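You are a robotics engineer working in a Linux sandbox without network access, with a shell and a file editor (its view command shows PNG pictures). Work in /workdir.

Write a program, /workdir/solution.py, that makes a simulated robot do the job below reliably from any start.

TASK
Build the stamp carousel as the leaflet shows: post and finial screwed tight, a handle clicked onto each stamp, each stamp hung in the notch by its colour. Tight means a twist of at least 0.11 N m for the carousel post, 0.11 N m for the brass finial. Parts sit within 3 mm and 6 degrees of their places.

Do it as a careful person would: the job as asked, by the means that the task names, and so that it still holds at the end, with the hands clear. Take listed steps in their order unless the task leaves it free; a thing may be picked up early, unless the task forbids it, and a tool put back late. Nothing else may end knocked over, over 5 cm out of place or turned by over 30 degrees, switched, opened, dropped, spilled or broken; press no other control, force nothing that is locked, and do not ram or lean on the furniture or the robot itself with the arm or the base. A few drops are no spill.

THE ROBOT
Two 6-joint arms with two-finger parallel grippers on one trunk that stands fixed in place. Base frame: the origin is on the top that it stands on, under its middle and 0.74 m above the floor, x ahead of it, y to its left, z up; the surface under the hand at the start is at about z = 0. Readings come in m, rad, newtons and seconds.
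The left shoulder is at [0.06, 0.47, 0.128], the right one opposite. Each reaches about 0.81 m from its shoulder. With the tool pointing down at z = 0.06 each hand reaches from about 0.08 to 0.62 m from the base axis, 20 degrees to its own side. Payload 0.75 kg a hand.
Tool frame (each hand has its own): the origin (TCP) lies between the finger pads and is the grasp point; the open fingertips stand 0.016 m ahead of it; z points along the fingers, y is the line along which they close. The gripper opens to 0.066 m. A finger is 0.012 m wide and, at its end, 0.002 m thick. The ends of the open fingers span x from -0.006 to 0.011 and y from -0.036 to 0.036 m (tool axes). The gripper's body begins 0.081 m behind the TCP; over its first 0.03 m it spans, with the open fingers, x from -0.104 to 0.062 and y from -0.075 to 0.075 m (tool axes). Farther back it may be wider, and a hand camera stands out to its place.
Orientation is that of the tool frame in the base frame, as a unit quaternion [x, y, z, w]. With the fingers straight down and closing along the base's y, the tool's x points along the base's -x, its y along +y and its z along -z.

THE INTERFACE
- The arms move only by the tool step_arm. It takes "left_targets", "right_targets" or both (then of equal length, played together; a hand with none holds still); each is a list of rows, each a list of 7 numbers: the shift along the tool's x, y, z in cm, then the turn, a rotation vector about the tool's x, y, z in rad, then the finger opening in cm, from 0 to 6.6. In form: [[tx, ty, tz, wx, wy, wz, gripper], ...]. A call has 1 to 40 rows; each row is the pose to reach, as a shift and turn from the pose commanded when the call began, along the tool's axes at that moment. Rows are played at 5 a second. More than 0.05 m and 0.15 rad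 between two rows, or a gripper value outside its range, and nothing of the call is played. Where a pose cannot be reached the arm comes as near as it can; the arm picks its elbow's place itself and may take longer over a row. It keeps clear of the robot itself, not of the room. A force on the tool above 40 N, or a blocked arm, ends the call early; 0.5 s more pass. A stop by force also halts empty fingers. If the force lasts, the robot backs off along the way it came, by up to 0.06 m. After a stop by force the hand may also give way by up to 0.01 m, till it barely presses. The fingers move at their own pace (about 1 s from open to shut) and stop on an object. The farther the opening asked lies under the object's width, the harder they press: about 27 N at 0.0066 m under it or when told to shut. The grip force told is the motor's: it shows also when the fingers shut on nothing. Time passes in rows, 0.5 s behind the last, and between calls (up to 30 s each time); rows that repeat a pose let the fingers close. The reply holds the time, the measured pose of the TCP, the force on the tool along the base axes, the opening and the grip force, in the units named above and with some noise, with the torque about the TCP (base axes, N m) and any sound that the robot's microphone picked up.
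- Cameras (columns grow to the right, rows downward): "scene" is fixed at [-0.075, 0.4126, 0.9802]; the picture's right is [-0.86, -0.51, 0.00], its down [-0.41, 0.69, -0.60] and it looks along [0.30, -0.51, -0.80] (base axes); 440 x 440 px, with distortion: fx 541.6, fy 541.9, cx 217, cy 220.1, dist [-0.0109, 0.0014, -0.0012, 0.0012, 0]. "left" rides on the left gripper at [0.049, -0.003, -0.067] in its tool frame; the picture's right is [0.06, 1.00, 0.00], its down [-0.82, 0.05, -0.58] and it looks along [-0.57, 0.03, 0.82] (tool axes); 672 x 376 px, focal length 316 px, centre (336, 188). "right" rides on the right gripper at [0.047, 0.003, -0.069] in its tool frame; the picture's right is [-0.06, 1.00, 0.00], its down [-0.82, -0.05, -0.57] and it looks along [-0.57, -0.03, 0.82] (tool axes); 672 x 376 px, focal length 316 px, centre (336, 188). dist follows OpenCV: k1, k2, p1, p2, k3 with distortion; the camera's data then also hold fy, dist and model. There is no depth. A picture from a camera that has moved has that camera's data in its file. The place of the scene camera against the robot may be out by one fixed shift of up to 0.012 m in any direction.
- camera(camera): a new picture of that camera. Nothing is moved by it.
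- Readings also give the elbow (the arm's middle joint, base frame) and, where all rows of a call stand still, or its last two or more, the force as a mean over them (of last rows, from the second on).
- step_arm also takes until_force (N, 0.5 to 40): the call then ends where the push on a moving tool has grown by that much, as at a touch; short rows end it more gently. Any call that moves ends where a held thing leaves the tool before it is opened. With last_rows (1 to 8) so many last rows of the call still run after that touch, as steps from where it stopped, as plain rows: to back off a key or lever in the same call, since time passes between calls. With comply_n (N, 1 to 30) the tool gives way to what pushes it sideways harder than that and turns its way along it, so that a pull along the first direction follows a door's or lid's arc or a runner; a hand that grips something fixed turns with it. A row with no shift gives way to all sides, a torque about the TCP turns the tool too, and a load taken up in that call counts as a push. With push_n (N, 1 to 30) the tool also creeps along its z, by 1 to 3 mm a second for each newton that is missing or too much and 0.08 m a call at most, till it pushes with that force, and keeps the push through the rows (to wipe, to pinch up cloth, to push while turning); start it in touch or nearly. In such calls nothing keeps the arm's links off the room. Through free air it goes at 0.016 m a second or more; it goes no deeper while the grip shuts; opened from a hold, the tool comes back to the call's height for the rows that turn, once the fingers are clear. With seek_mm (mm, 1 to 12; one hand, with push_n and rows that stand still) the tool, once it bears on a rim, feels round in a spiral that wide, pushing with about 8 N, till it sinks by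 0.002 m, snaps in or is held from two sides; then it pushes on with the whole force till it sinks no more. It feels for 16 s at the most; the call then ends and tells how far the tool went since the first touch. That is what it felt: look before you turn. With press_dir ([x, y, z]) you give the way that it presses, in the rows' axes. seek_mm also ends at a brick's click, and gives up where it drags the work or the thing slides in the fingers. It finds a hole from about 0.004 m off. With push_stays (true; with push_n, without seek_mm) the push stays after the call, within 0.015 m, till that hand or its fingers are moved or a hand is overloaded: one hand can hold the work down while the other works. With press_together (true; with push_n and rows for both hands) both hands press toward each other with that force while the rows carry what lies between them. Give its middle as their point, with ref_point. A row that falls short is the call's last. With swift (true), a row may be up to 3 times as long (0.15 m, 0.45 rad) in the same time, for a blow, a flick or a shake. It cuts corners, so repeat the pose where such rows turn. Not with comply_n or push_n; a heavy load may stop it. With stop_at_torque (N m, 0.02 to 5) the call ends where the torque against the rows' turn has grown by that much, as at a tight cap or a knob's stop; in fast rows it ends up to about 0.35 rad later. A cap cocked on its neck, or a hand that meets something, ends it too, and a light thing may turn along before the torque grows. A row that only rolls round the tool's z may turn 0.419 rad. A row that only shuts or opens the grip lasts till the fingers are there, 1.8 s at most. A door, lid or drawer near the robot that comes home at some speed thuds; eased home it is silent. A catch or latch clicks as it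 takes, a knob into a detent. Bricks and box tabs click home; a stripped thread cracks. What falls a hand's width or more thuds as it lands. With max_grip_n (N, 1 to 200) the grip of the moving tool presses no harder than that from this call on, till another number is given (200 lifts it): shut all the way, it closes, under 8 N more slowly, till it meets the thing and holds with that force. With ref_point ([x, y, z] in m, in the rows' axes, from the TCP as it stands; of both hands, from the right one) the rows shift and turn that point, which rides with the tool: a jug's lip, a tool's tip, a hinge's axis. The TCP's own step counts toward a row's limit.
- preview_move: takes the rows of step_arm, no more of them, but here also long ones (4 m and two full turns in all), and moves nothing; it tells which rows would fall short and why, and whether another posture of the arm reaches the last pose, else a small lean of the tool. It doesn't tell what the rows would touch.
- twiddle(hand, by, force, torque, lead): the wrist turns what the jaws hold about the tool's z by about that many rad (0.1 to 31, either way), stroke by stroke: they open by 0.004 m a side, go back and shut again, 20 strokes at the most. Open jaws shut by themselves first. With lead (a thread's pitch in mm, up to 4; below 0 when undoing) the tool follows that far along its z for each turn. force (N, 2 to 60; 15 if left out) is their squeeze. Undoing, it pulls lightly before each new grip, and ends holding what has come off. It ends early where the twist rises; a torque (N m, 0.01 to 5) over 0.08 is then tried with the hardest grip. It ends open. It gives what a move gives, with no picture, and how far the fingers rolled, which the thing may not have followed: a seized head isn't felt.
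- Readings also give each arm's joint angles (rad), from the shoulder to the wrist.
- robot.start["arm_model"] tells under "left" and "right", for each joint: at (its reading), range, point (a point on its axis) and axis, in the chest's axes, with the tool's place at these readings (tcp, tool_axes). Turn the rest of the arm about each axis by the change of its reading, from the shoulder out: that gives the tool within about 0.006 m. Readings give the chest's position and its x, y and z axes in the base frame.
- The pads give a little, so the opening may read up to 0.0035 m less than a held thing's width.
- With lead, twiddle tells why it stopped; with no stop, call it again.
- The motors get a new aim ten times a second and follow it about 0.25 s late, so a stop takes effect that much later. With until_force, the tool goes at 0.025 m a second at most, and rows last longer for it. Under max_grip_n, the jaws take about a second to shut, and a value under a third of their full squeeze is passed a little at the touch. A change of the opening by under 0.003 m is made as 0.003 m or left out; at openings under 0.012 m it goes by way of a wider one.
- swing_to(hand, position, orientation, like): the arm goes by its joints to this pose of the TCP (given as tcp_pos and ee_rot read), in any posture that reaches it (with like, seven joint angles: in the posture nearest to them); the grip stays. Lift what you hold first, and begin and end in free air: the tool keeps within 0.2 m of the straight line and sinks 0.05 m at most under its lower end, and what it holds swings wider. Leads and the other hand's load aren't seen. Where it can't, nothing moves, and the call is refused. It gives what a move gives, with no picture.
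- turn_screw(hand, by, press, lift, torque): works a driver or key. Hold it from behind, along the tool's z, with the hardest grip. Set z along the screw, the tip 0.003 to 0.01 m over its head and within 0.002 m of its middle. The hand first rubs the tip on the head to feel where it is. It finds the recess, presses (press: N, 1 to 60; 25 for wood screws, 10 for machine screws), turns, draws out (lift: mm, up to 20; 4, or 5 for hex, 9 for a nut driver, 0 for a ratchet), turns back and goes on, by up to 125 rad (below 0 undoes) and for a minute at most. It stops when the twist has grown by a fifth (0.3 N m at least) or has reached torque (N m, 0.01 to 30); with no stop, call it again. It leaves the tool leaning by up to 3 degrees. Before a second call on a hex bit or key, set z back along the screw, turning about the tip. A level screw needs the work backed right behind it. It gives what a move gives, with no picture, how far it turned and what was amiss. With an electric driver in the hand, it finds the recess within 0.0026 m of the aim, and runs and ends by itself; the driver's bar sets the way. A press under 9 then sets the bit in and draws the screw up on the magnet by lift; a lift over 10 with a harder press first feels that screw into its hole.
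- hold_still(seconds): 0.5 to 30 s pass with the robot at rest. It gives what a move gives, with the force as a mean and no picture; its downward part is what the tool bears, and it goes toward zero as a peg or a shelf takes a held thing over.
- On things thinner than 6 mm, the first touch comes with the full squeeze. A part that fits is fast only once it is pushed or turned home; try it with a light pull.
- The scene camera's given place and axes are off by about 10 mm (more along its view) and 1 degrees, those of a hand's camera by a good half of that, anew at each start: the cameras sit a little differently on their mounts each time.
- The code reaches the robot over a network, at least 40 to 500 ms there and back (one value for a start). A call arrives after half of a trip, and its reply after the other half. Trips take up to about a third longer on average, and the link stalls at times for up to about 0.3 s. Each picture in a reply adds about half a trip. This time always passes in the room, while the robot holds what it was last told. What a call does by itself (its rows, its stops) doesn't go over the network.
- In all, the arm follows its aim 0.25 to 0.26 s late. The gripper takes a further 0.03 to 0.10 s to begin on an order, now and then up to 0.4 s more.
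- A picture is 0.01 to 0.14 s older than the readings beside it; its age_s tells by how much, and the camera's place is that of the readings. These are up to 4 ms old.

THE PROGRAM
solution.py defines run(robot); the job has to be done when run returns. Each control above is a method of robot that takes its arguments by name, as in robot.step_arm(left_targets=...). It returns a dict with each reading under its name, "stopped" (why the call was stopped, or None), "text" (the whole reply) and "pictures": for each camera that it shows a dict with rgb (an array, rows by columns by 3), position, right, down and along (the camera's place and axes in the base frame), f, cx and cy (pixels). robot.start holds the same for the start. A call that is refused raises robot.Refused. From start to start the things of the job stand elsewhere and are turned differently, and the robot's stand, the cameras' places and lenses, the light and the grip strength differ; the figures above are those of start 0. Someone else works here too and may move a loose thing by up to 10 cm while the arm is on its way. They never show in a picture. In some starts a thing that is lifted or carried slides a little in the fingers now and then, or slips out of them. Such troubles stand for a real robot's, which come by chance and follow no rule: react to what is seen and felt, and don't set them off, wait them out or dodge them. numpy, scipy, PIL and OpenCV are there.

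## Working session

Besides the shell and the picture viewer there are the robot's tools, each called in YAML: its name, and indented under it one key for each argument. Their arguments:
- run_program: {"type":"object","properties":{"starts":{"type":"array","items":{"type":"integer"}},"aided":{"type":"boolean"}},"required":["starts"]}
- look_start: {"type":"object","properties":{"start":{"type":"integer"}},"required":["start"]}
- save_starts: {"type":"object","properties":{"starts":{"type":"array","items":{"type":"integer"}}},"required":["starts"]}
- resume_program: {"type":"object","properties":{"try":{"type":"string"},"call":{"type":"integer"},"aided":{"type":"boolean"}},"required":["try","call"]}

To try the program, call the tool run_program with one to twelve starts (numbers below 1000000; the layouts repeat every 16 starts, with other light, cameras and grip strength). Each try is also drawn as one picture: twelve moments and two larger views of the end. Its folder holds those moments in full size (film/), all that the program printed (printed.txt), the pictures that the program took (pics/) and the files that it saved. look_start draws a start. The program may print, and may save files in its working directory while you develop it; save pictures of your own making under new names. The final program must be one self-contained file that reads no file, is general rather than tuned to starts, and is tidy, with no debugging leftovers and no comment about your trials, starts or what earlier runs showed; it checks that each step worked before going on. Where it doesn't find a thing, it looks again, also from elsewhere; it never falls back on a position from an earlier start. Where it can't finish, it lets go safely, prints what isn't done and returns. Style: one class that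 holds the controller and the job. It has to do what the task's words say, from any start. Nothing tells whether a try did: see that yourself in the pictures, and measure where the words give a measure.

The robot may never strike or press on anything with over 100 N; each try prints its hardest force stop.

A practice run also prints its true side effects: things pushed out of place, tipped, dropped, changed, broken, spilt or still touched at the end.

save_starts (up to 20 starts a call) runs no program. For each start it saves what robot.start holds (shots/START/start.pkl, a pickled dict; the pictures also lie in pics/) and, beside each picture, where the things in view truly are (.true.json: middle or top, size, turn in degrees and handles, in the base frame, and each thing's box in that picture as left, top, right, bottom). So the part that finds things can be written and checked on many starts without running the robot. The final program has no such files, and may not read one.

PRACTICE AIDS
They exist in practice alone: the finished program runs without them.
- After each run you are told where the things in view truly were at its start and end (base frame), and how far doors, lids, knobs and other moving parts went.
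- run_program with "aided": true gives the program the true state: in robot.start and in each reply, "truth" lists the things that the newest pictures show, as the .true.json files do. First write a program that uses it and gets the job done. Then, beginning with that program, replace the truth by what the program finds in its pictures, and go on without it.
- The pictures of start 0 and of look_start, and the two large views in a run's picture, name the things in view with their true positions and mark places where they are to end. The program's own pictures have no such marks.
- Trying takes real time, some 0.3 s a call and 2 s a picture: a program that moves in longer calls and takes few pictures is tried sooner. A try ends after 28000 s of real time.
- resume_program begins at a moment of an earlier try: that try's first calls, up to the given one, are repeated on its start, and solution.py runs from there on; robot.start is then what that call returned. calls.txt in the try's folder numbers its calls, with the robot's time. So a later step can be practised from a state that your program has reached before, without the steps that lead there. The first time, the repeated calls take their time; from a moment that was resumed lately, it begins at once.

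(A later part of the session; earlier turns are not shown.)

```bash
cd /workdir && cat src/g_see.py src/h_room.py
```

```text
    # ---- seeing

    def snap(self, arm):
        picture = self.robot.camera(camera=arm.name)['pictures'][arm.name]
        view = Record(arm=arm, q=arm.q, load=weight(forward(arm, arm.q)), width=arm.width, sightings={},
                      image=cv2.LUT(np.ascontiguousarray(picture['rgb']), arm.balance),
                      f=picture['f'], centre=np.array([picture['cx'], picture['cy']]) - .5)
        place_camera(view)
        mask_fingers(view)
        return view

    def fit_fingers(self, arm, views):
        """Tells how the camera sits on its mount from where the open fingers show in its pictures."""
        backdrop = np.sort([view.image for view in views], axis=0)[-2]
        gradient = [cv2.Sobel(np.sqrt(cv2.GaussianBlur(backdrop[..., 1].astype(np.float32), (0, 0), 3)), -1, *d) for d in ((1, 0), (0, 1))]
        view = Record(image=backdrop, f=views[0].f, centre=views[0].centre)
        view.eye, view.R = mount(arm)
        points, normals = [], []
        for side in (1, -1):
            for first, last, count in FINGER_EDGES:
                points.append((np.linspace(first, last, count) + [0, views[0].width / 2, 0]) * [1, side, 1])
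                along = unit(np.diff(project(view, points[-1][[0, -1]]), axis=0)[0])
                normals += [side * np.array([-along[1], along[0]])] * count
        points, normals = np.concatenate(points), np.array(normals)
        shifts = np.stack(np.meshgrid(*[np.arange(-.02, .0201, .0016)] * 3), -1).reshape(-1, 3)
        pixels = project(view, points - shifts[:, None])
        merit = sum(sample(g, pixels, cv2.BORDER_CONSTANT) * n for g, n in zip(gradient, normals.T)).mean(1)
        arm.cal[6:9] = shifts[merit.argmax()]
        prior = np.diag(CAL_SPREAD[6:12] ** -2)
        for reach in (8, 5, 3, 2, 2):
            view.eye, view.R = mount(arm)
            pixels = project(view, points)
            offsets, contrast, _ = edges(view, pixels, normals, 'black', reach)
            trust = ramp(contrast, (.5, 1.5, 99, 99)) * (abs(pixels - view.centre) < view.centre - 4).all(1)
            matrix, pull = normal_equations(-edge_slopes(view, points, normals, view.eye), offsets, trust, .5 * reach)
            arm.cal[6:12] += np.linalg.solve(matrix + prior, pull - prior @ arm.cal[6:12])
        mean, information = arm.cal_prior
        mean[6:12] = arm.cal[6:12]
        information[6:12, 6:12] = np.linalg.inv(np.linalg.inv(matrix + prior) + np.diag([.0003] * 3 + [.002] * 3) ** 2)
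        for view in views:
            place_camera(view)
            mask_fingers(view)

    def others(self, *things):
        return solids_of([thing for thing in self.things if not among(thing, things)])

    def put(self, thing, origin, axis=UP):
        """Notes that a thing has come to rest at a new place."""
        thing.o, thing.a, thing.known = np.array(origin), np.array(axis), True
        spread, model = np.array([.03, .03, .004, .15, .15, .15]), PARTS[thing.kind]
        core = core_of(thing)
        supports = (0, BOARD_TOP, BLOCK_TOP) if upright(thing) and thing.kind == 'handle' else (0, BOARD_TOP)
        support = min(supports if thing.seat is None else thing.seat[2:], key=lambda z: abs(core[2] - z - model.core[int(upright(thing))]))
        height = support + model.core[int(upright(thing))]
        if upright(thing) and abs(core[2] - height) < .005:
            thing.o, thing.a = core * FLAT + UP * support, UP
            spread[2:] = .0002 + support / 50, .002, .002, .002
        elif thing.kind == 'handle' and abs(core[2] - height) < .0035:
            thing.o, spread[2] = thing.o + UP * (height - core[2]), .0005
        thing.spot = Record(index=len(self.spots), core=core_of(thing), a=thing.a, first=(core_of(thing), thing.a), spread=spread)
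        self.spots.append(thing.spot)
        self.follow()
        return thing

    def seat(self, thing, offset):
        """Notes that a part sits on the carousel, this far from the foot's middle."""
        thing.seat = offset
        if thing is self.wheel:
            self.anchor = self.put(thing, self.foot.o * FLAT + offset)
        self.follow()

    def forget(self, thing):
        """Notes that a thing has to be looked for. Till then the arms keep clear of where it was."""
        thing.known, thing.spot = False, None
        if thing is not self.anchor:
            thing.seat = None
        self.follow()

    def follow(self):
        """Keeps the fitted parts with what they are fitted to."""
        for thing in self.parts:
            if thing.seat is not None and thing is not self.anchor:
                thing.o, thing.a = self.anchor.o * FLAT + rot_z(self.wheel_yaw) @ thing.seat, UP
                thing.known, thing.spot = self.anchor.known, None
            if thing.block:
                thing.block.o, thing.block.a = thing.o - thing.a * BLOCK_TOP, thing.a
                thing.block.known, thing.block.spot = thing.known, None

    def missing(self):
        """The parts that have to be looked for."""
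        fitted = [handle.block for handle in self.handles]
        return [thing for thing in self.parts if not thing.known and (thing.seat is None or thing is self.anchor) and not among(thing, fitted)]

    def note(self, view, thing, found):
        """Keeps a fit, in the camera's axes, as a measurement for the calibration."""
        covariance = np.linalg.inv(found.information + np.diag([400.] * 3 + [4.] * 3))
        offset, ray = covariance @ found.pull, core_of(found) - view.eye
        covariance[:3, :3] += np.eye(3) * (.0016 * norm(ray)) ** 2 + np.outer(ray, ray) * (.7 / found.size) ** 2
        covariance[3:, 3:] += np.eye(3) * .03 ** 2
        to_camera = np.kron(np.eye(2), view.R.T)
        whiten = np.linalg.cholesky(np.linalg.inv(to_camera @ covariance @ to_camera.T)).T
        view.sightings[thing.spot.index] = (ray @ view.R, found.a @ view.R, to_camera @ offset, whiten)

    def adjust(self, scales=(3,)):
        """Fits the calibration of both arms and the places of all things to every measurement so far."""
        size = 30 + 6 * len(self.spots)
        for scale in scales:
            matrix, pull = np.zeros((size, size)), np.zeros(size)
            for arm in self.arms:
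                block = slice(15 * arm.index, 15 * arm.index + 15)
                matrix[block, block], pull[block] = arm.cal_prior[1], arm.cal_prior[1] @ (arm.cal_prior[0] - arm.cal)
            for spot in self.spots:
                block = slice(30 + 6 * spot.index, 36 + 6 * spot.index)
                matrix[block, block] = np.diag(spot.spread ** -2)
                pull[block] = np.r_[spot.first[0] - spot.core, cross(spot.a, spot.first[1])] / spot.spread ** 2
            for view in self.views:
                chain, to_camera = view.chain, np.kron(np.eye(2), view.R.T)
                for index, (core, axis, offset, whiten) in view.sightings.items():
                    spot = self.spots[index]
                    error = whiten @ (np.r_[(spot.core - view.eye) @ view.R - core, cross(axis, spot.a @ view.R)] - offset)
                    joints = np.c_[cross(chain.axes, spot.core - chain.points), chain.axes]
                    loaded = joints * view.load[:, None]
                    motion = np.r_[joints, np.c_[chain.R.T, np.zeros((3, 3))], np.c_[cross(chain.R.T, spot.core - view.eye), chain.R.T],
                                   [loaded[1], loaded[2], loaded[3] + loaded[4]]]
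                    slopes = whiten @ to_camera @ np.c_[-motion.T, np.eye(6)]
                    where = np.r_[15 * view.arm.index + np.arange(15), 30 + 6 * index + np.arange(6)]
                    trust = 1 / (1 + error @ error / scale ** 2)
                    matrix[np.ix_(where, where)] += trust * slopes.T @ slopes
                    pull[where] -= trust * slopes.T @ error
            step = np.linalg.solve(matrix, pull)
            for arm in self.arms:
                arm.cal = arm.cal + step[15 * arm.index:15 * arm.index + 15]
            for spot, change in zip(self.spots, step[30:].reshape(-1, 6)):
                spot.core, spot.a = spot.core + change[:3], rotation(change[3:]) @ spot.a
            for view in self.views:
                place_camera(view)
        for thing in self.things:
            if thing.spot:
                thing.a = thing.spot.a
                thing.o = thing.spot.core - thing.a * PARTS[thing.kind].core[1]
        self.follow()

    def refit(self, view, thing, leeway=.003, reaches=(5, 3, 2)):
        """The thing as this one picture shows it, or None. How the wheel is turned is noted on the way."""
        spread = [leeway, leeway, leeway / 3] + [.01 + leeway * 2 if upright(thing) else .05] * 3
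        solids = np.r_[self.others(thing, thing.block), solids_of(in_room(hold, view.chain) for hold in self.load(view.arm))]
        if thing.kind != 'wheel':
            pieces = [thing, block_of(thing, thing.block.kind)] if thing.block and thing.block.done else [thing]
            found = fit([view], pieces, spread, solids, reaches)
            # A wide search may take the edge of a shadow for the outline.
            narrow = found and found.score < .85 and reaches[0] > 5 and fit([view], pieces, spread, solids, (4, 3, 2))
            return narrow if narrow and narrow.score > found.score + .05 else found
        found = fit_wheel(view, thing, spread[:5] + [.3], solids)
        if plain(found) and found.yaw is not None:
            self.wheel_yaw = found.yaw
            self.follow()
        return found

    def measure_all(self, views, leeway, reaches):
        for view in views:
            view.sightings = {}
            for thing in self.things:
                found = thing.spot and self.refit(view, thing, leeway, reaches)
                if plain(found):
                    self.note(view, thing, found)
        self.adjust((12, 6, 3, 3))

    def search(self, kind, views, rests, leeway=.002, tries=10):
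        """Parts of this kind that the pictures show and that are not known yet, the surest first."""
        tried, found, solids = [], [], self.others()
        for guess in guesses(views, kind, rests, 5 * tries):
            core = core_of(guess)
            if any(norm(core - c) < .6 * PARTS[kind].core[0] and guess.a @ a > .85 for c, a in tried):
                continue
            if any(overlap(guess, thing) for thing in self.things + [f for f in found if f.score > .75]) \
                    or any(box_distance(core[None], leaflet)[0] < 0 for leaflet in self.leaflets):
                continue
            near = sorted((view for view in views if in_view(view, project(view, core))), key=lambda view: norm(view.eye - core))[:6]
            tried.append((core, guess.a))
            reach = round(max(7, PARTS[kind].core[0] * 350))
            spread = [.01, .01, leeway] + [leeway * 5 if upright(guess) else .2] * 3
            result = fit(near, [guess], spread, solids, (reach, reach // 2 + 2, 4, 2, 2))
            if result and .45 < result.score < .85 and not upright(guess):
                result = fit(near, [result], spread, solids, (reach, 4, 2, 2))
            if result and result.score > .5 and result.shown > .55 and abs(core_of(result)[2] - core[2]) < .003 + 2 * leeway \
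                    and abs(result.a[2] - guess.a[2]) < .3:
                result.merit = result.score - .15 / result.shown - .1 * (not upright(result))
                if kind not in ('red', 'pink') or (deepest_shade(near, result) > .8) == (kind == 'red'):
                    found.append(result)
            if len(tried) >= tries:
                break
        kept = []
        for result in sorted(found, key=lambda f: -f.merit):
            if not any(overlap(result, other) or overlap(other, result) for other in kept + self.things):
                kept.append(result)
        return kept

    def calibrate(self, views):
        """The first calibration: parts that exist only once, found in each picture on its own, tie the pictures together."""
        for arm in self.arms:
            self.fit_fingers(arm, [view for view in views if view.arm is arm])
        for thing in [self.foot, self.wheel, self.post] + self.blocks[:5]:
            seen = [(view, found) for view in views
                    for found in self.search(thing.kind, [view], PARTS[thing.kind].rests[:1], .006, 3) if found.score > .6]
            groups = [[(view, other) for view, other in seen if norm(other.o - found.o) < .05] for _, found in seen]
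            group = max(groups, key=lambda group: sum(found.score - .55 for _, found in group), default=[])
            if len(group) > 1:
                self.put(thing, np.mean([found.o for _, found in group], axis=0) * FLAT)
                for view, found in group:
                    self.note(view, thing, found)
        self.views += views
        self.adjust((50, 20, 10, 5, 3))
        self.measure_all(views, .005, (8, 5, 3, 2))

    def find(self, kind, views):
        """Adds the parts of a kind that are missing, as far as the pictures show them."""
        rests = PARTS[kind].rests if kind != self.anchor.kind else [(self.anchor.seat[2] + PARTS[kind].core[1], 0)]
        for rests, least in ((rests, .5),) if kind == 'handle' else ((rests[:1], .7), (rests, .55)):
            wanted = [thing for thing in self.missing() if thing.kind == kind]
            results = self.search(kind, views, rests, tries=6 + 10 * len(wanted)) if wanted else []
            for thing, found in zip(wanted, sorted((found for found in results if found.score > least), key=self.doubted)):
                self.put(thing, found.o, found.a)

    def doubted(self, thing):
        """Whether this is taken for a handle at a place where a close look has shown none."""
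        return thing.kind == 'handle' and any(norm(core_of(thing) - place) < .01 for place in self.doubts)

    def take_stock(self, views):
        for kind in ('foot', 'wheel', 'post') + COLOURS + ('finial', 'handle'):
            self.find(kind, views)
        for handle in self.handles:
            for block in self.blocks:
                if handle.spot and block.spot and norm(core_of(block_of(handle, block.kind)) - core_of(block)) < .01:
                    handle.block = block
        self.follow()

    # ---- the room

    def learn_light(self, arm, views):
        arm.balance = white_balance(mat_tint(views, 160, 215) - MAT)
        for view in views:
            view.image = cv2.LUT(view.image, arm.balance)
        arm.mat = mat_tint(views)

    def map_leaflets(self, views):
        """The leaflets lean back in one plane: the one in which their print agrees between the pictures."""
        prints = []
        for view in views:
            grey, free = np.log(view.image[..., 1].astype(np.float32) + 20), (view.free > 0).astype(np.float32)
            fine, coarse = (cv2.GaussianBlur(grey * free, (0, 0), s) / (cv2.GaussianBlur(free, (0, 0), s) + 1e-3) for s in (2, 8))
            prints.append(np.clip(fine - coarse, -.15, .15) * free)

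        def axes(yaw):
            return rot_z(yaw) @ rot_y(LEAFLET_LEAN)

        def pixels(view, plane, along, upward):
            frame = axes(plane[1])
            return project(view, [plane[0], 0, 0] + along[:, None] * frame[:, 1] + upward[:, None, None] * frame[:, 2])

        def agreement(plane):
            grid = np.arange(-.42, .4, .007), np.arange(.01, .25, .007)
            layers = np.array([sample(image, pixels(view, plane, *grid), cv2.BORDER_CONSTANT) for view, image in zip(views, prints)])
            return (layers.sum(0) ** 2 - (layers ** 2).sum(0)).mean()

        plane = max(((d, yaw) for d in np.arange(.42, .66, .007) for yaw in np.arange(-.15, .16, .05)), key=agreement)
        for step in (1, .5, .25):
            plane = max(((plane[0] + d * step * .004, plane[1] + yaw * step * .02) for d in (-1, 0, 1) for yaw in (-1, 0, 1)), key=agreement)
        along, paper, seen = np.arange(-.6, .7, .003), 0, 0
        for view in views:
            where = pixels(view, plane, along, np.arange(.012, .09, .003))
            shown = in_view(view, where)
            paper, seen = paper + (shown & ~bare(view.arm, sample(view.image, where))).sum(0), seen + shown.sum(0)
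        printed = cv2.morphologyEx((paper >= .7 * seen).astype(np.uint8), cv2.MORPH_OPEN, np.ones((5, 1)))
        printed = cv2.morphologyEx(printed, cv2.MORPH_CLOSE, np.ones((21, 1))).ravel()
        self.leaflets = []
        for first, last in np.nonzero(np.diff(np.r_[0, printed, 0]))[0].reshape(-1, 2):
            if last - first > 20:
                low, high = along[first] - .003, along[last - 1] + .003
                centre = [plane[0], 0, 0] + axes(plane[1]) @ [.1, (low + high) / 2, .13]
                self.leaflets.append(Record(centre=centre, axes=axes(plane[1]), half=np.array([.1, (high - low) / 2, .18])))

    def plan_view(self, views, height, judge):
        """Each picture's verdict on each cell of the table at this height; not a number where it does not show the cell."""
        cells, solids, layers = CELLS.reshape(-1, 3) + UP * height, self.others(), []
        for view in views:
            pixels, layer = project(view, cells), np.full(len(cells), np.nan, np.float32)
            shown = np.nonzero(in_view(view, pixels) & (norm(cells - view.eye) < .5))[0]
            for chunk in np.array_split(shown, 8):
                chunk = chunk[~hidden(cells[chunk], view.eye, solids, .003)]
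                layer[chunk] = judge(view.arm, sample(view.image, pixels[chunk]))
            layers.append(layer.reshape(CELLS.shape[:2]))
        return np.array(layers)

    def map_board(self, views):
        layers = self.plan_view(views, BOARD_TOP, lambda _, rgb: likeness('beech', rgb) - .5)
        wood = (np.nansum(layers, 0) / (np.isfinite(layers).sum(0) + .5)).astype(np.float32)
        wood[CELLS[..., 0] > np.min([box.centre[0] for box in self.leaflets] + [1.]) - .14] = 0
        inner = np.array([(x, y, 0) for x in np.linspace(-1, 1, 21) for y in np.linspace(-1, 1, 15)]) * (BOARD_HALF - .002)
        edge = inner[(abs(inner[:, :2]) > BOARD_HALF[:2] - .003).any(1)]
        outer = edge * (BOARD_HALF + .005) / (BOARD_HALF - .002 + 1e-9)

        def cover(pose):
            inside, rim, outside = (sample(wood, cell_of(points @ rot_z(pose[2]).T + [*pose[:2], 0])).mean() for points in (inner, edge, outer))
            return inside + rim - outside

        middle = CELLS[np.unravel_index(cv2.blur(wood, (33, 33)).argmax(), wood.shape)]
        pose = max((np.array([middle[0] + x, middle[1] + y, yaw]) for x in (-.02, 0, .02) for y in (-.02, 0, .02)
                    for yaw in np.arange(18) * np.pi / 18), key=cover)
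        for step in (.008, .008, .004, .004, .002, .002, .001, .001):
            pose = max((pose + (np.array(move) - 1) * [step, step, step * 10] for move in np.ndindex(3, 3, 3)), key=cover)
        self.boards = [Record(centre=np.array([*pose[:2], BOARD_TOP / 2]), axes=rot_z(pose[2]), half=BOARD_HALF)] if cover(pose) > .3 else []

    def map_clutter(self, views):
        """Whatever else lies on the mat, as each cell's distance from it and from all that has not been seen."""
        def empty(arm, rgb):
            _, chroma, value = shades(rgb)
            return bare(arm, rgb) | (chroma < .25) & (value > 190)

        layers = self.plan_view(views, 0, empty)
        cells, looks = CELLS.reshape(-1, 3), np.isfinite(layers).sum(0)
        known = np.min([solid_distance(cells, solids_of([thing])) for thing in self.things] + [np.ones(len(cells))]
                       + [box_distance(cells, box) - .006 for box in self.boards + self.leaflets], axis=0).reshape(looks.shape) < .012
        taken = np.where(looks > 0, np.nansum(layers > .5, 0) < .2 * looks + .1, self.clutter == 0) & ~known
        taken = cv2.morphologyEx(taken.astype(np.uint8), cv2.MORPH_OPEN, np.ones((4, 4)))
        unseen = cv2.morphologyEx(((looks == 0) & (self.unknown == 0) & ~known).astype(np.uint8), cv2.MORPH_OPEN, np.ones((7, 7)))
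        self.clutter, self.unknown = (cv2.distanceTransform(1 - mask, cv2.DIST_L2, 5) * CELL for mask in (taken, taken | unseen))

    def map_room(self, views):
        for arm in self.arms:
            self.learn_light(arm, [view for view in views if view.arm is arm])
        self.calibrate(views)
        self.map_leaflets(views)
        for _ in range(2):
            self.take_stock(views)
            self.measure_all(views, .003, (6, 3, 2))
        self.map_board(views)
        self.map_clutter(views)
```

```bash
cd /workdir && cat src/j_move.py src/k_look.py
```

```text
    # ---- moving

    def send(self, arm, rows, **options):
        """Plays rows, and tells why they ended early if they did."""
        rows = [[*map(float, row), min(6.6, 100 * float(arm.opening))] for row in rows]
        self.read(self.robot.step_arm(**{arm.name + '_targets': rows}, **options))
        arm.parked = False
        stop = self.reply['stopped'] or 'out of reach' in self.reply['text'] and 'out of reach'
        if stop:
            arm.aim = arm.q + slack(arm, arm.q)[0]
        if arm.held and arm.width < .5 * PARTS[arm.held.kind].width[0]:
            hold, arm.held = arm.held, None
            raise Trouble(f'the {hold.kind} has slipped out of the hand')
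        return stop

    def command(self, arm, aims):
        """Plays these aims for the joints."""
        aims = subdivide(arm, [arm.aim] + aims, .047, .142)
        for first in range(0, len(aims), 40):
            start, batch = forward(arm, arm.aim), aims[first:first + 40]
            arm.aim, chains = batch[-1], [forward(arm, aim) for aim in batch]
            stop = self.send(arm, [np.r_[(chain.p - start.p) @ start.R * 100, rotvec(start.R.T @ chain.R)] for chain in chains])
            if stop:
                arm.stops.append(arm.q)
                raise Trouble(f'the {arm.name} arm was stopped: {stop}')

    def play(self, arm, path, touching=False):
        """Takes the joints through these postures, aiming beyond each by what they are known to trail."""
        first, last, aims = arm.q, arm.q, [arm.aim]
        for q in path:
            moved = abs(q - last) > .001
            arm.side, last = np.where(moved, np.sign(q - last), arm.side), np.where(moved, q, last)
            sag, friction = slack(arm, q)
            aims.append(np.where(moved, q + sag + arm.side * friction, aims[-1]))
        self.command(arm, aims[1:] + aims[-1:])
        if not touching:
            sag, friction = slack(arm, arm.q)
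            lag = arm.aim - arm.q - sag
            miss = lag - np.where(abs(arm.q - first) > .004, arm.side * friction, np.clip(lag, -friction, friction))
            arm.aim = arm.aim - miss + np.clip(.7 * miss, -.006, .006)

    def line(self, arm, p, R, step=.02, touching=False):
        """Takes the tool straight to a pose."""
        now = true_chain(arm, arm.q)
        turn = rotvec(now.R.T @ R)
        shares = np.linspace(0, 1, int(max(norm(p - now.p) / step, norm(turn) / .12)) + 2)[1:]
        path = [solve(arm, now.p + (p - now.p) * share, now.R @ rotation(turn * share)) for share in shares]
        if any(q is None for q in path) or abs(np.diff([arm.q] + path, axis=0)).max() > 1:
            raise Trouble(f'the {arm.name} arm cannot reach along a line')
        self.play(arm, path, touching)

    def settle(self, arm, p, R, tolerance=.001, tries=3, step=.02):
        """Goes to a pose and corrects what the arm falls short by; tells what is left."""
        for _ in range(tries):
            self.line(arm, p, R, step)
            miss = true_chain(arm, arm.q).p - p
            if norm(miss) < tolerance:
                break
        return miss

    def rise(self, arm, height, step=.02):
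        """Lifts the tool between the pads, by less where the arm does not reach."""
        now = true_chain(arm, arm.q)
        for share in (1, .7, .4):
            p = now.p + way_out(arm, now.p, now.R) * height * share
            if solve(arm, p, now.R) is not None:
                return self.line(arm, p, now.R, step)

    def wiggle(self, arm, radius):
        """Bears down lightly and moves the tool to and fro, so that what it holds finds its way."""
        now = true_chain(arm, arm.q)
        path = [solve(arm, now.p - UP * .003 + offset * radius, now.R) for offset in np.r_[SPIRAL[1:], SPIRAL[:1]].repeat(2, 0)]
        self.play(arm, [q for q in path if q is not None], touching=True)

    def raised(self, arm, q, height, lean):
        """The posture with the tool lifted to this height; drawn toward the shoulder, or leaning away from it, as far as need be."""
        now = true_chain(arm, q)
        inward = unit((arm.shoulder - now.p) * FLAT)
        for pull in np.arange(0, .2, .01):
            lifted = solve(arm, now.p + UP * max(0, height - now.p[2]) + inward * pull * (not lean),
                           rotation(cross(UP, inward) * pull * 4 * lean) @ now.R)
            if lifted is not None and lifted[2] > min(q[2] - .01, .5) and abs(lifted - q).max() < 1.5:
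                return lifted
        return q

    def route(self, arm, goal):
        """The corners of the lowest way to a posture that keeps the hand, and what it holds, clear of everything."""
        scene = self.scene()
        carried = [np.c_[hold.o + PARTS[hold.kind].rims @ turning(UP, hold.a).T, np.full(len(PARTS[hold.kind].rims), .004)]
                   for hold in self.load(arm)]
        balls = np.concatenate([hand_balls(round(1000 * (arm.width if arm.held else arm.opening)))] + carried)
        ends = [true_chain(arm, q) for q in (arm.q, goal)]
        spare = [self.gaps(scene, chain, balls) - .003 for chain in ends]

        def margin(corners):
            least = np.inf
            for chain in (true_chain(arm, q) for q in subdivide(arm, corners, .02, .15)):
                needed = np.min([gaps + .3 * norm(chain.p - end.p) for gaps, end in zip(spare, ends)] + [0 * spare[0] + .022], axis=0)
                least = min(least, (self.gaps(scene, chain, balls) - needed).min())
            return least

        ways, chance = [np.array([arm.q, arm.q, goal, goal])], np.random.default_rng(0)
        margins = [margin(ways[0])]
        for lean in (False, True):
            for height in min(end.p[2] for end in ends) + mm([30, 60, 90, 120, 160, 200]):
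                if max(margins) < 0:
                    ways.append(np.array([arm.q, self.raised(arm, arm.q, height, lean), self.raised(arm, goal, height, lean), goal]))
                    margins.append(margin(ways[-1]))
        for corner in (1, 2) * 60:
            if max(margins) < -.005:
                way = ways[np.argmax(margins)].copy()
                way[corner] = np.clip(way[corner] + chance.normal(0, .08, 6), *arm.limits.T)
                if way[corner, [2, 4]].min() > .35:
                    ways.append(way)
                    margins.append(margin(way))
        return ways[np.argmax(margins)]

    def travel(self, arm, goal):
        corners = self.route(arm, goal)
        legs = [subdivide(arm, leg, .04, .135) for leg in zip(corners, corners[1:]) if abs(leg[1] - leg[0]).max() > 1e-3]
        if legs:
            self.play(arm, [q for leg in legs for q in leg + leg[-1:]][:-1])

    def go(self, arm, p, R):
        goal = solve(arm, p, R)
        if goal is None:
            raise Trouble(f'the {arm.name} arm cannot reach a pose')
        self.travel(arm, goal)

    def park(self, arm):
        if not arm.parked:
            self.travel(arm, station(arm, REST[arm.name]))
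            arm.parked = True

    def use(self, arm):
        """Gets the other arm out of this one's way."""
        self.park(self.arms[1 - arm.index])

    def grip(self, arm, opening):
        arm.opening = opening
        self.send(arm, [np.zeros(6)])

    def roll(self, arm, angle, sink=0., step=.4, **options):
        """Turns the tool about its own z, and moves it along z."""
        arm.aim = arm.aim + [0, 0, 0, 0, 0, angle]
        shares = np.linspace(0, 1, int(abs(angle) / step) + 2)[1:]
        return self.send(arm, np.outer(shares, [0, 0, 100 * sink, 0, 0, angle]), **options)

    def press(self, arm, *forces):
        """Presses straight down with the fingertips with these forces in turn, by aiming each joint beyond where it stands."""
        chain, (sag, friction) = forward(arm, arm.q), slack(arm, arm.q)
        levers = -cross(chain.axes, chain.p + chain.R[:, 2] * .016 - chain.points)[:, 2]
        self.command(arm, [arm.q + sag + GIVE * levers * force + friction * np.clip(levers * force / 2, -.6, .6) for force in forces])

    # ---- looking again

    def keep(self, view):
        """Adds a picture to the calibration and brings the places of the things in it up to date."""
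        seen = []
        for thing in self.things:
            found = thing.spot and self.refit(view, thing, .005, (10, 6, 3, 2))
            if plain(found):
                self.note(view, thing, found)
                seen.append(thing)
        self.views.append(Record(arm=view.arm, q=view.q, load=view.load, sightings=view.sightings, chain=view.chain, eye=view.eye, R=view.R))
        self.adjust((6, 3))
        place_camera(view)
        for thing in seen:
            found = self.refit(view, thing, .005, (10, 6, 3, 2))
            if plain(found, .6) and (norm(found.moved[:2]) > .0015 + .006 * norm(found.o - view.eye) or norm(cross(found.a, thing.a)) > .1):
                del view.sightings[thing.spot.index]
                self.note(view, self.put(thing, found.o, found.a), found)
        return view

    def spot(self, view, thing):
        """The thing as this picture shows it, also if it has shifted a little."""
        for leeway, reaches, least in ((.003, (8, 5, 3, 2), .5), (.01, (24, 14, 8, 4, 2, 2), .7)):
            found = self.refit(view, thing, leeway, reaches)
            if found and found.score > least:
                if thing.spot and norm(found.moved[:2]) > .008:
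                    self.put(thing, found.o, found.a)
                return found
        self.doubts.append(core_of(thing))
        raise Trouble(f'the {thing.kind} is not where it was')

    def need(self, *things):
        if not all(thing.known for thing in things):
            raise Trouble(f"the {' and the '.join(thing.kind for thing in things if not thing.known)} cannot be found")

    def tour(self, twist=0.):
        """Pictures of the whole table, by one arm after the other."""
        views = []
        for arm in self.arms:
            self.use(arm)
            arm.opening = OPEN
            for goal in (station(arm, pose, twist) for pose in SURVEY[arm.name]):
                if goal is not None:
                    self.travel(arm, goal)
                    views.append(self.snap(arm))
        return views

    def shows(self, views, thing, least=.6):
        """Whether one of these pictures shows a thing where it should be."""
        fits = (self.refit(view, thing, .005, (8, 5, 3, 2)) for view in sorted(views, key=lambda view: norm(view.eye - thing.o)))
        return any(plain(found, least) and norm(found.moved[:3]) < .008 for found in fits)

    def check_seat(self, views, thing, seat):
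        """Notes whether a part sits on the carousel, as it also may after slipping from the hand."""
        self.forget(thing)
        if self.shows(views, Record(kind=thing.kind, o=self.anchor.o * FLAT + rot_z(self.wheel_yaw) @ seat, a=UP, block=thing.block), .75):
            self.seat(thing, seat)
        else:
            thing.done = False

    def review(self):
        """Looks over the table again, each time from other angles: drops what is not where it was and finds what is missing."""
        views = [self.keep(view) for view in self.tour((0, .6, -.6)[self.reviews % 3])]
        self.reviews += 1
        for view in views:
            place_camera(view)
        for thing in self.things:
            if thing.spot and (self.doubted(thing) or not self.shows(views, thing)):
                self.forget(thing)
        self.find(self.anchor.kind, views)
        if self.anchor.known and self.shows(views, self.anchor):
            fitted = [(thing, UP * FITS[thing.kind][1:].mean()) for thing, base in zip(self.parts[1:4], self.parts)
                      if base.done and not thing.done and thing is not self.anchor]
            for thing, seat in fitted + [(handle, notch_of(handle.block.kind)) for handle in self.handles if handle.block]:
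                if not thing.spot:
                    self.check_seat(views, thing, seat)
        for handle in self.handles:
            if not handle.known and handle.seat is None:
                handle.block = None
        self.take_stock(views)
        for thing in self.missing():
            if thing is not self.anchor:
                thing.o = NOWHERE
        self.map_clutter(views)

    def measure_hold(self, view):
        """Finds how the part sits in the hand, also if it has slid or swung, and tells where that puts it in the room."""
        hold, chain = view.arm.held, view.chain
        frame, expected, block = np.kron(np.eye(2), chain.R), in_room(hold.first, chain), hold.thing.block

        def fitted(place, spread, reaches):
            if hold.kind == 'wheel':
                return fit_wheel(view, place, frame * np.square([.003, .001, .003, .03, .1, .3]) @ frame.T, solids_of([]))
            pieces = [place, block_of(place, block.kind)] if block else [place]
            return fit([view], pieces, frame * np.square(spread) @ frame.T, solids_of([]), reaches)

        def merit(result):
            return (result.sharp - .4).sum() * (1 - .15 * norm(result.a - expected.a))

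        tries = (fitted(expected, [.002, .001, .001, .015, .04, .01], reaches) for reaches in ((4, 2, 2), (12, 7, 4, 2, 2)))
        found = max(filter(None, tries), key=merit, default=None)
        if not found or found.sharp.mean() < .7 or abs(found.moved @ frame)[2] > .0015:
            grasp, aside = expected.o + expected.a * PARTS[hold.kind].grasp[0], cross(chain.R[:, 1], expected.a)
            starts = [shifted(expected, grasp, np.r_[UP * slide, chain.R[:, 1] * swing + aside * twist])
                      for slide, twist in SLIPS[:None if hold.kind == 'handle' else 5] for swing in (0, .3, -.3, .6, -.6, 1, -1, 1.4, -1.4)]
            tries = (fitted(start, [.004, .001, .005, .1, .2, .1], (20, 12, 7, 4, 2, 2)) for start in starts)
            slid = max((result for result in tries if result and result.sharp.mean() > .65), key=merit, default=None)
            if slid and (not found or merit(slid) > 1.1 * merit(found)):
                found, hold.first = slid, Record(kind=hold.kind, o=(slid.o - chain.p) @ chain.R, a=slid.a @ chain.R)
        hold.seen = bool(found and found.sharp.mean() > .4)
        if hold.seen:
            hold.o, hold.a = (found.o - chain.p) @ chain.R, found.a @ chain.R
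        return in_room(hold, chain)

    def check_hold(self, view):
        """The same, for work that cannot go on by a guess."""
        held = self.measure_hold(view)
        if not view.arm.held.seen:
            raise Trouble(f'the {held.kind} cannot be made out in the hand')
        return held
```

```bash
cd /workdir && cat src/l_hand.py
```

```text
    # ---- handling

    def pick(self, grip, height=.025):
        """Looks at a part from close by, takes it as planned and lifts it a little."""
        arm, hold, thing, model = grip.arm, grip.hold, grip.place, PARTS[grip.hold.kind]
        self.use(arm)
        arm.opening, p, R = grip.opening, grip.p, grip.R
        lift = way_out(arm, p, R) * max(.03, top_of(thing) - (p + R[:, 2] * .016)[2] + .014)
        back = next((back for back in (.02, .01) if solve(arm, p + lift - R[:, 2] * back, R) is not None), 0)
        self.go(arm, p + lift - R[:, 2] * back, R)
        for _ in range(3):
            found = self.spot(self.keep(self.snap(arm)), thing)
            if norm(core_of(found) - (grip.p + grip.R @ (hold.o + hold.a * model.core[1]))) > .012 or found.a @ grip.R @ hold.a < .95:
                raise Trouble(f'the {thing.kind} has been moved')
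            origin, axis = (core_of(found) * FLAT + UP * thing.o[2], UP) if thing.a[2] > .999 else (found.o, found.a)
            (p, R), before = bring(hold, origin, axis, grip.R), p
            self.settle(arm, p + lift, R, .0015, 2)
            if norm(p - before) < .004:
                break
        if self.settle(arm, p, R, .0015, 3, .012) @ unit(lift) > .004:
            raise Trouble(f'the fingers do not get down round the {thing.kind}')
        self.grip(arm, 0)
        if not model.width[0] < arm.width < model.width[1] + .01 * abs(hold.skew):
            raise Trouble(f'the fingers have missed the {thing.kind}')
        now = true_chain(arm, arm.q)
        point, axis = (origin + axis * model.grasp[0] - now.p) @ now.R * [1, 0, 1], axis @ now.R
        axis = unit(axis * [1, 0, 1]) if hold.skew else axis
        arm.held = Record(kind=thing.kind, thing=thing, o=point - axis * model.grasp[0], a=axis, skew=0, price=0, retreat=None)
        arm.held.first = Record(**vars(arm.held))
        loose, thing.o = thing.seat is None, NOWHERE
        self.forget(thing)
        self.rise(arm, height, .012)
        if thing.block and loose:
            self.check_stamp(arm, found)

    def check_stamp(self, arm, before):
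        """Makes sure that the block has come up with its handle."""
        view, handle = self.snap(arm), arm.held.thing
        held, block = in_room(arm.held, view.chain), handle.block
        lifted, left = (fit([view], [block_of(place, block.kind)], [.002] * 3 + [.03] * 3, solids_of([held]), (8, 5, 3, 2))
                        for place in (held, before))
        if left and left.score > max(.5, lifted.score if lifted else 0):
            handle.block, block.done = None, False
            self.put(block, left.o, left.a)
            raise Trouble(f'the handle has come off the {block.kind} block')
        self.measure_hold(view)

    def held_height(self, arm):
        return in_room(arm.held, true_chain(arm, arm.q)).o[2]

    def lower(self, arm, floor, step=.004):
        """Lowers the tool in short steps till it has sunk to this height or sinks no more; tells by how much it fell short."""
        now = start = true_chain(arm, arm.q)
        while now.p[2] > floor + .001:
            before = now.p[2]
            self.line(arm, start.p * FLAT + UP * max(before - step, floor - .001), start.R, touching=True)
            now = true_chain(arm, arm.q)
            if before - now.p[2] < .0009:
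                break
        return now.p[2] - floor

    def lower_held(self, arm, height):
        """The same for the bottom of the part in the hand."""
        return self.lower(arm, true_chain(arm, arm.q).p[2] + height - self.held_height(arm))

    def release(self, arm, opening, place=None):
        """Stops pressing, lets go and lifts the fingers off the part; tells where that was."""
        now = true_chain(arm, arm.q)
        place, arm.held = place or in_room(arm.held, now), None
        self.press(arm, 0)
        self.grip(arm, opening)
        self.rise(arm, max(.035, top_of(place) - (now.p + now.R[:, 2] * .016)[2] + .018), .015)
        return place

    def set_down(self, arm, standing):
        """Sets what the hand holds on a free place, standing or lying as asked; failing that in any other way."""
        ways = [True] if arm.held.kind in ('foot', 'wheel') else [standing, not standing]
        if not any(self.place_held(arm, way) for way in ways):
            self.let_go(arm)

    def place_held(self, arm, standing):
        hold, thing, scene = arm.held, arm.held.thing, self.scene()
        places = self.free_places(hold.kind, BLOCK_TOP if thing.block else 0, standing, scene)
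        for _ in range(3):
            grip = self.squeezed(self.best_place, arm, hold, places, scene)
            if not grip:
                break
            self.go(arm, grip.p + UP * .02, grip.R)
            self.measure_hold(self.snap(arm))
            p, R = bring(hold, grip.place.o, grip.place.a, grip.R)
            swing, q = norm(rotvec(R @ grip.R.T)), solve(arm, p, R)
            if q is None and swing < .1:
                p, R, q = grip.p, grip.R, solve(arm, grip.p, grip.R)
            if q is not None and swing < .4 and self.gaps(scene, true_chain(arm, q), hand_balls(40)).min() > -.003:
                self.settle(arm, p + UP * .003, R, .0015, 2, .012)
                if self.lower(arm, p[2] - .002) < .008:
                    place = self.release(arm, grip.opening)
                    self.put(thing, place.o * FLAT + UP * grip.place.o[2], grip.place.a)
                    self.keep(self.snap(arm))
                    return True
                self.rise(arm, .03)
                places = [place for place in places if norm(place.o - grip.place.o) > .05]
        return False

    def let_go(self, arm):
        """Lowers what the hand holds to the mat just as it hangs."""
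        cells = CELLS[::5, ::5].reshape(-1, 3)
        room = np.minimum(self.room_at(cells, self.scene()), PARTS[arm.held.kind].core[0] + .06)
        poses = (solve(arm, cell + UP * .11, facing(heading(cell - arm.shoulder)))
                 for cell in cells[np.argsort(norm(cells - [.28, -.08, 0]) - 10 * room)])
        self.travel(arm, next(q for q in poses if q is not None))
        self.lower(arm, .02)
        raise Trouble(f'the {self.release(arm, .05).kind} could not be set down as planned')

    def relocate(self, things):
        """Moves one of these like things to where the right arm can go on with it."""
        move = self.squeezed(self.best_move, things)
        if not move:
            raise Trouble(f'no {things[0].kind} can be taken where it is')
        self.pick(move[0])
        self.set_down(move[0].arm, move[1])

    def fetch(self, things):
        """Takes one of these like things from above with the right hand, after standing it within reach if need be."""
        for _ in range(4):
            grips = [self.top_grip(thing, 3) for thing in things if upright(thing)]
            if any(grips):
                return self.pick(min(filter(None, grips), key=lambda grip: grip.cost))
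            self.relocate(things)
        raise Trouble(f'no {things[0].kind} could be stood up within reach')

    # ---- fitting

    def grip_over(self, hold, base):
        """The pose in which the right hand has a part over the pin that it goes onto."""
        rim, rest, _ = FITS[hold.kind]
        over = Record(o=base.o * FLAT + UP * (rim + .016), a=UP)
        grip = self.best_grip(self.right, hold, over, self.scene(), via=UP * (rest - rim - .016), roll=-2 * (hold.kind in PITCH))
        if not grip:
            raise Trouble(f'the {hold.kind} cannot be brought over the {base.kind}')
        return grip.p, grip.R

    def align(self, locate, ledge):
        """Brings the part in the right hand just above this height, over the point that locate finds in a picture."""
        arm = self.right
        for clearance in (.008, .004, .003, .003, .003):
            view = self.snap(arm)
            held, target = self.check_hold(view), locate(view) * FLAT
            if norm(held.o * FLAT - target) < .0006 and held.o[2] < ledge + .006:
                break
            self.line(arm, *bring(arm.held, target + UP * (ledge + clearance), UP, view.chain.R))

    def insert(self, base):
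        """Puts the part in the right hand onto the pin that stands on this base."""
        arm, hold = self.right, self.right.held
        (rim, rest, _), over = FITS[hold.kind], self.grip_over(hold, base)
        self.go(arm, *over)
        hold.retreat = over
        for offset in SPIRAL * .0012:
            self.align(lambda view: core_of(self.spot(view, base)) + offset, rim)
            self.lower_held(arm, rest - .001)
            if self.measure_hold(self.snap(arm)).o[2] < rest + .003:
                return
            self.rise(arm, rim + .006 - self.held_height(arm), .01)
        raise Trouble(f'the {hold.kind} does not go onto the {base.kind}')

    def thread_wheel(self, tip, R):
        """Lowers the wheel onto the post, which it hides, and feels round where it is caught on the tip or the shoulder."""
        arm, (top, rest, _) = self.right, FITS['wheel']
        over, ledge, offsets = bring(arm.held, tip * FLAT + UP * (top + .016), UP, R), top, list(SPIRAL * .0035)
        self.go(arm, *over)
        arm.held.retreat = over
        while offsets:
            aim = tip + offsets.pop(0)
            self.align(lambda view: aim, ledge)
            self.lower_held(arm, rest - .011)
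            if rest + .005 < self.held_height(arm) < top - .005:
                self.wiggle(arm, .002)
                self.lower_held(arm, rest - .011)
            held = self.measure_hold(self.snap(arm))
            if held.o[2] < rest - .007:
                break
            if held.o[2] < rest + .003:
                return
            if held.o[2] < ledge - .006:
                ledge, tip, offsets = held.o[2], held.o, list(SPIRAL[1:] * .0018)
            self.rise(arm, ledge + .005 - self.held_height(arm), .01)
        raise Trouble('the wheel does not go onto the post')

    def regrip(self, thing, roll):
        """Takes a new grip on a part that sits on the carousel's axis, and presses it down so that the foot stays still."""
        arm, model = self.right, PARTS[thing.kind]
        self.press(arm, 0)
        self.grip(arm, model.width[1] + .01)
        self.roll(arm, roll - arm.q[5])
        view = self.keep(self.snap(arm))
        origin = self.spot(view, self.anchor).o * FLAT + UP * (FITS[thing.kind][2] + .001)
        p, R = bring(hold_of(thing.kind), origin, UP, view.chain.R)
        for _ in range(2):
            self.settle(arm, p, R, .0015)
            self.grip(arm, 0)
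            if model.width[0] < arm.width < model.width[1]:
                return self.bear_down(arm)
            self.grip(arm, model.width[1] + .01)
            p = p + UP * .002
        raise Trouble(f'the fingers have missed the {thing.kind}')

    def bear_down(self, arm):
        now = true_chain(arm, arm.q)
        self.line(arm, now.p - UP * .003, now.R, touching=True)

    def tighten(self, thing):
        """Turns a part on in small steps with a fresh grip; tells whether the twist rose well above what counts as tight."""
        self.regrip(thing, .5)
        firm = 0
        for step in range(14):
            self.roll(self.right, .1, step=.035)
            torque = self.reply['right_torque'][2]
            firm += torque > .16
            if firm > 4 or firm > 1 and torque > .24:
                return True
            if step > 6 and torque < .11:
                break
        return False

    def screw(self, thing):
        """Turns a part stroke by stroke till it is tight."""
        arm, (_, rest, home), lead = self.right, FITS[thing.kind], PITCH[thing.kind] / (2 * np.pi)
        turned = 0.
        for _ in range(24):
            if arm.q[5] > 2 or arm.opening:
                self.regrip(thing, -2.75)
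            before = arm.q[5]
            stop = self.roll(arm, 2.75 - before, (2.75 - before) * lead, stop_at_torque=.13)
            turned += arm.q[5] - before
            if (stop or self.reply['right_torque'][2] > .11) and self.tighten(thing):
                return
            if turned * lead > 2.5 * (rest - home):
                break
        raise Trouble(f'the {thing.kind} does not get tight')

    def click(self, handle):
        """Presses a handle that stands on its block home with the shut fingers."""
        arm, tips = self.right, Record(kind='handle', o=mm([3.5, 0, 16 + 56]), a=-UP, skew=0, price=0)
        grip = self.best_grip(arm, tips, handle, self.scene(handle, handle.block))
        if not grip:
            return self.relocate([handle])
        self.use(arm)
        arm.opening = grip.opening
        self.go(arm, grip.p + UP * .018, grip.R)
        found = self.spot(self.keep(self.snap(arm)), handle)
        p, R = bring(tips, (found.o + found.a * .05) * FLAT + UP * BLOCK_TOP, UP, grip.R)
        self.grip(arm, 0)
        self.settle(arm, p + UP * .004, R)
        self.lower(arm, p[2] - .001)
        for force in (10, 15, 20, 25, 29):
            self.press(arm, force - 4, force, force)
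            if 'snap' in str(self.reply.get('heard')):
                break
        self.press(arm, force / 2, 0)
        self.rise(arm, .02)
        handle.block.done = True

    def notch(self, handle, radius, wheel):
        """Where a stamp's handle hovers, this far out, on its way into the notch of its colour."""
        outward = unit(rot_z(self.wheel_yaw) @ notch_of(handle.block.kind) * FLAT)
        return Record(kind='handle', o=wheel.o * FLAT + outward * radius + UP * (NOTCH[2] + HOVER), a=UP, outward=outward)

    def notch_grip(self, handle, hold):
        entry = self.notch(handle, .1, self.wheel)
        return self.best_grip(self.right, hold, entry, self.scene(handle, handle.block), via=entry.outward * -.04, toward=entry.outward * -.8)

    def slide_in(self, handle):
        """Guides the neck of the stamp in the right hand to the end of its notch."""
        arm, hold = self.right, self.right.held
        for _ in range(10):
            view = self.snap(arm)
            held, wheel = self.check_hold(view), self.spot(view, self.wheel)
            entry = self.notch(handle, .1, wheel)
            neck = held.o + held.a * .025 - wheel.o
            radius, aside = neck @ entry.outward, abs(cross(entry.outward, neck)[2])
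            if aside > .025:
                raise Trouble('the wheel has been turned')
            hold.retreat = view.chain.p + entry.outward * max(.105 - radius, 0), view.chain.R
            if radius < .084 and held.a[2] < .96:
                raise Trouble('the stamp has caught on the wheel')
            if radius < NOTCH[0] + .0012 and aside < .002:
                return
            ready = radius < .078 or radius < .088 and aside < .0012 and abs(held.o[2] - entry.o[2]) < .002
            goal = max(radius - .016, NOTCH[0] - .001) if ready else max(radius - .012, .085)
            self.line(arm, *bring(hold, self.notch(handle, goal, wheel).o, UP, view.chain.R), .007, goal < .07)
        raise Trouble('the stamp does not go into its notch')
```

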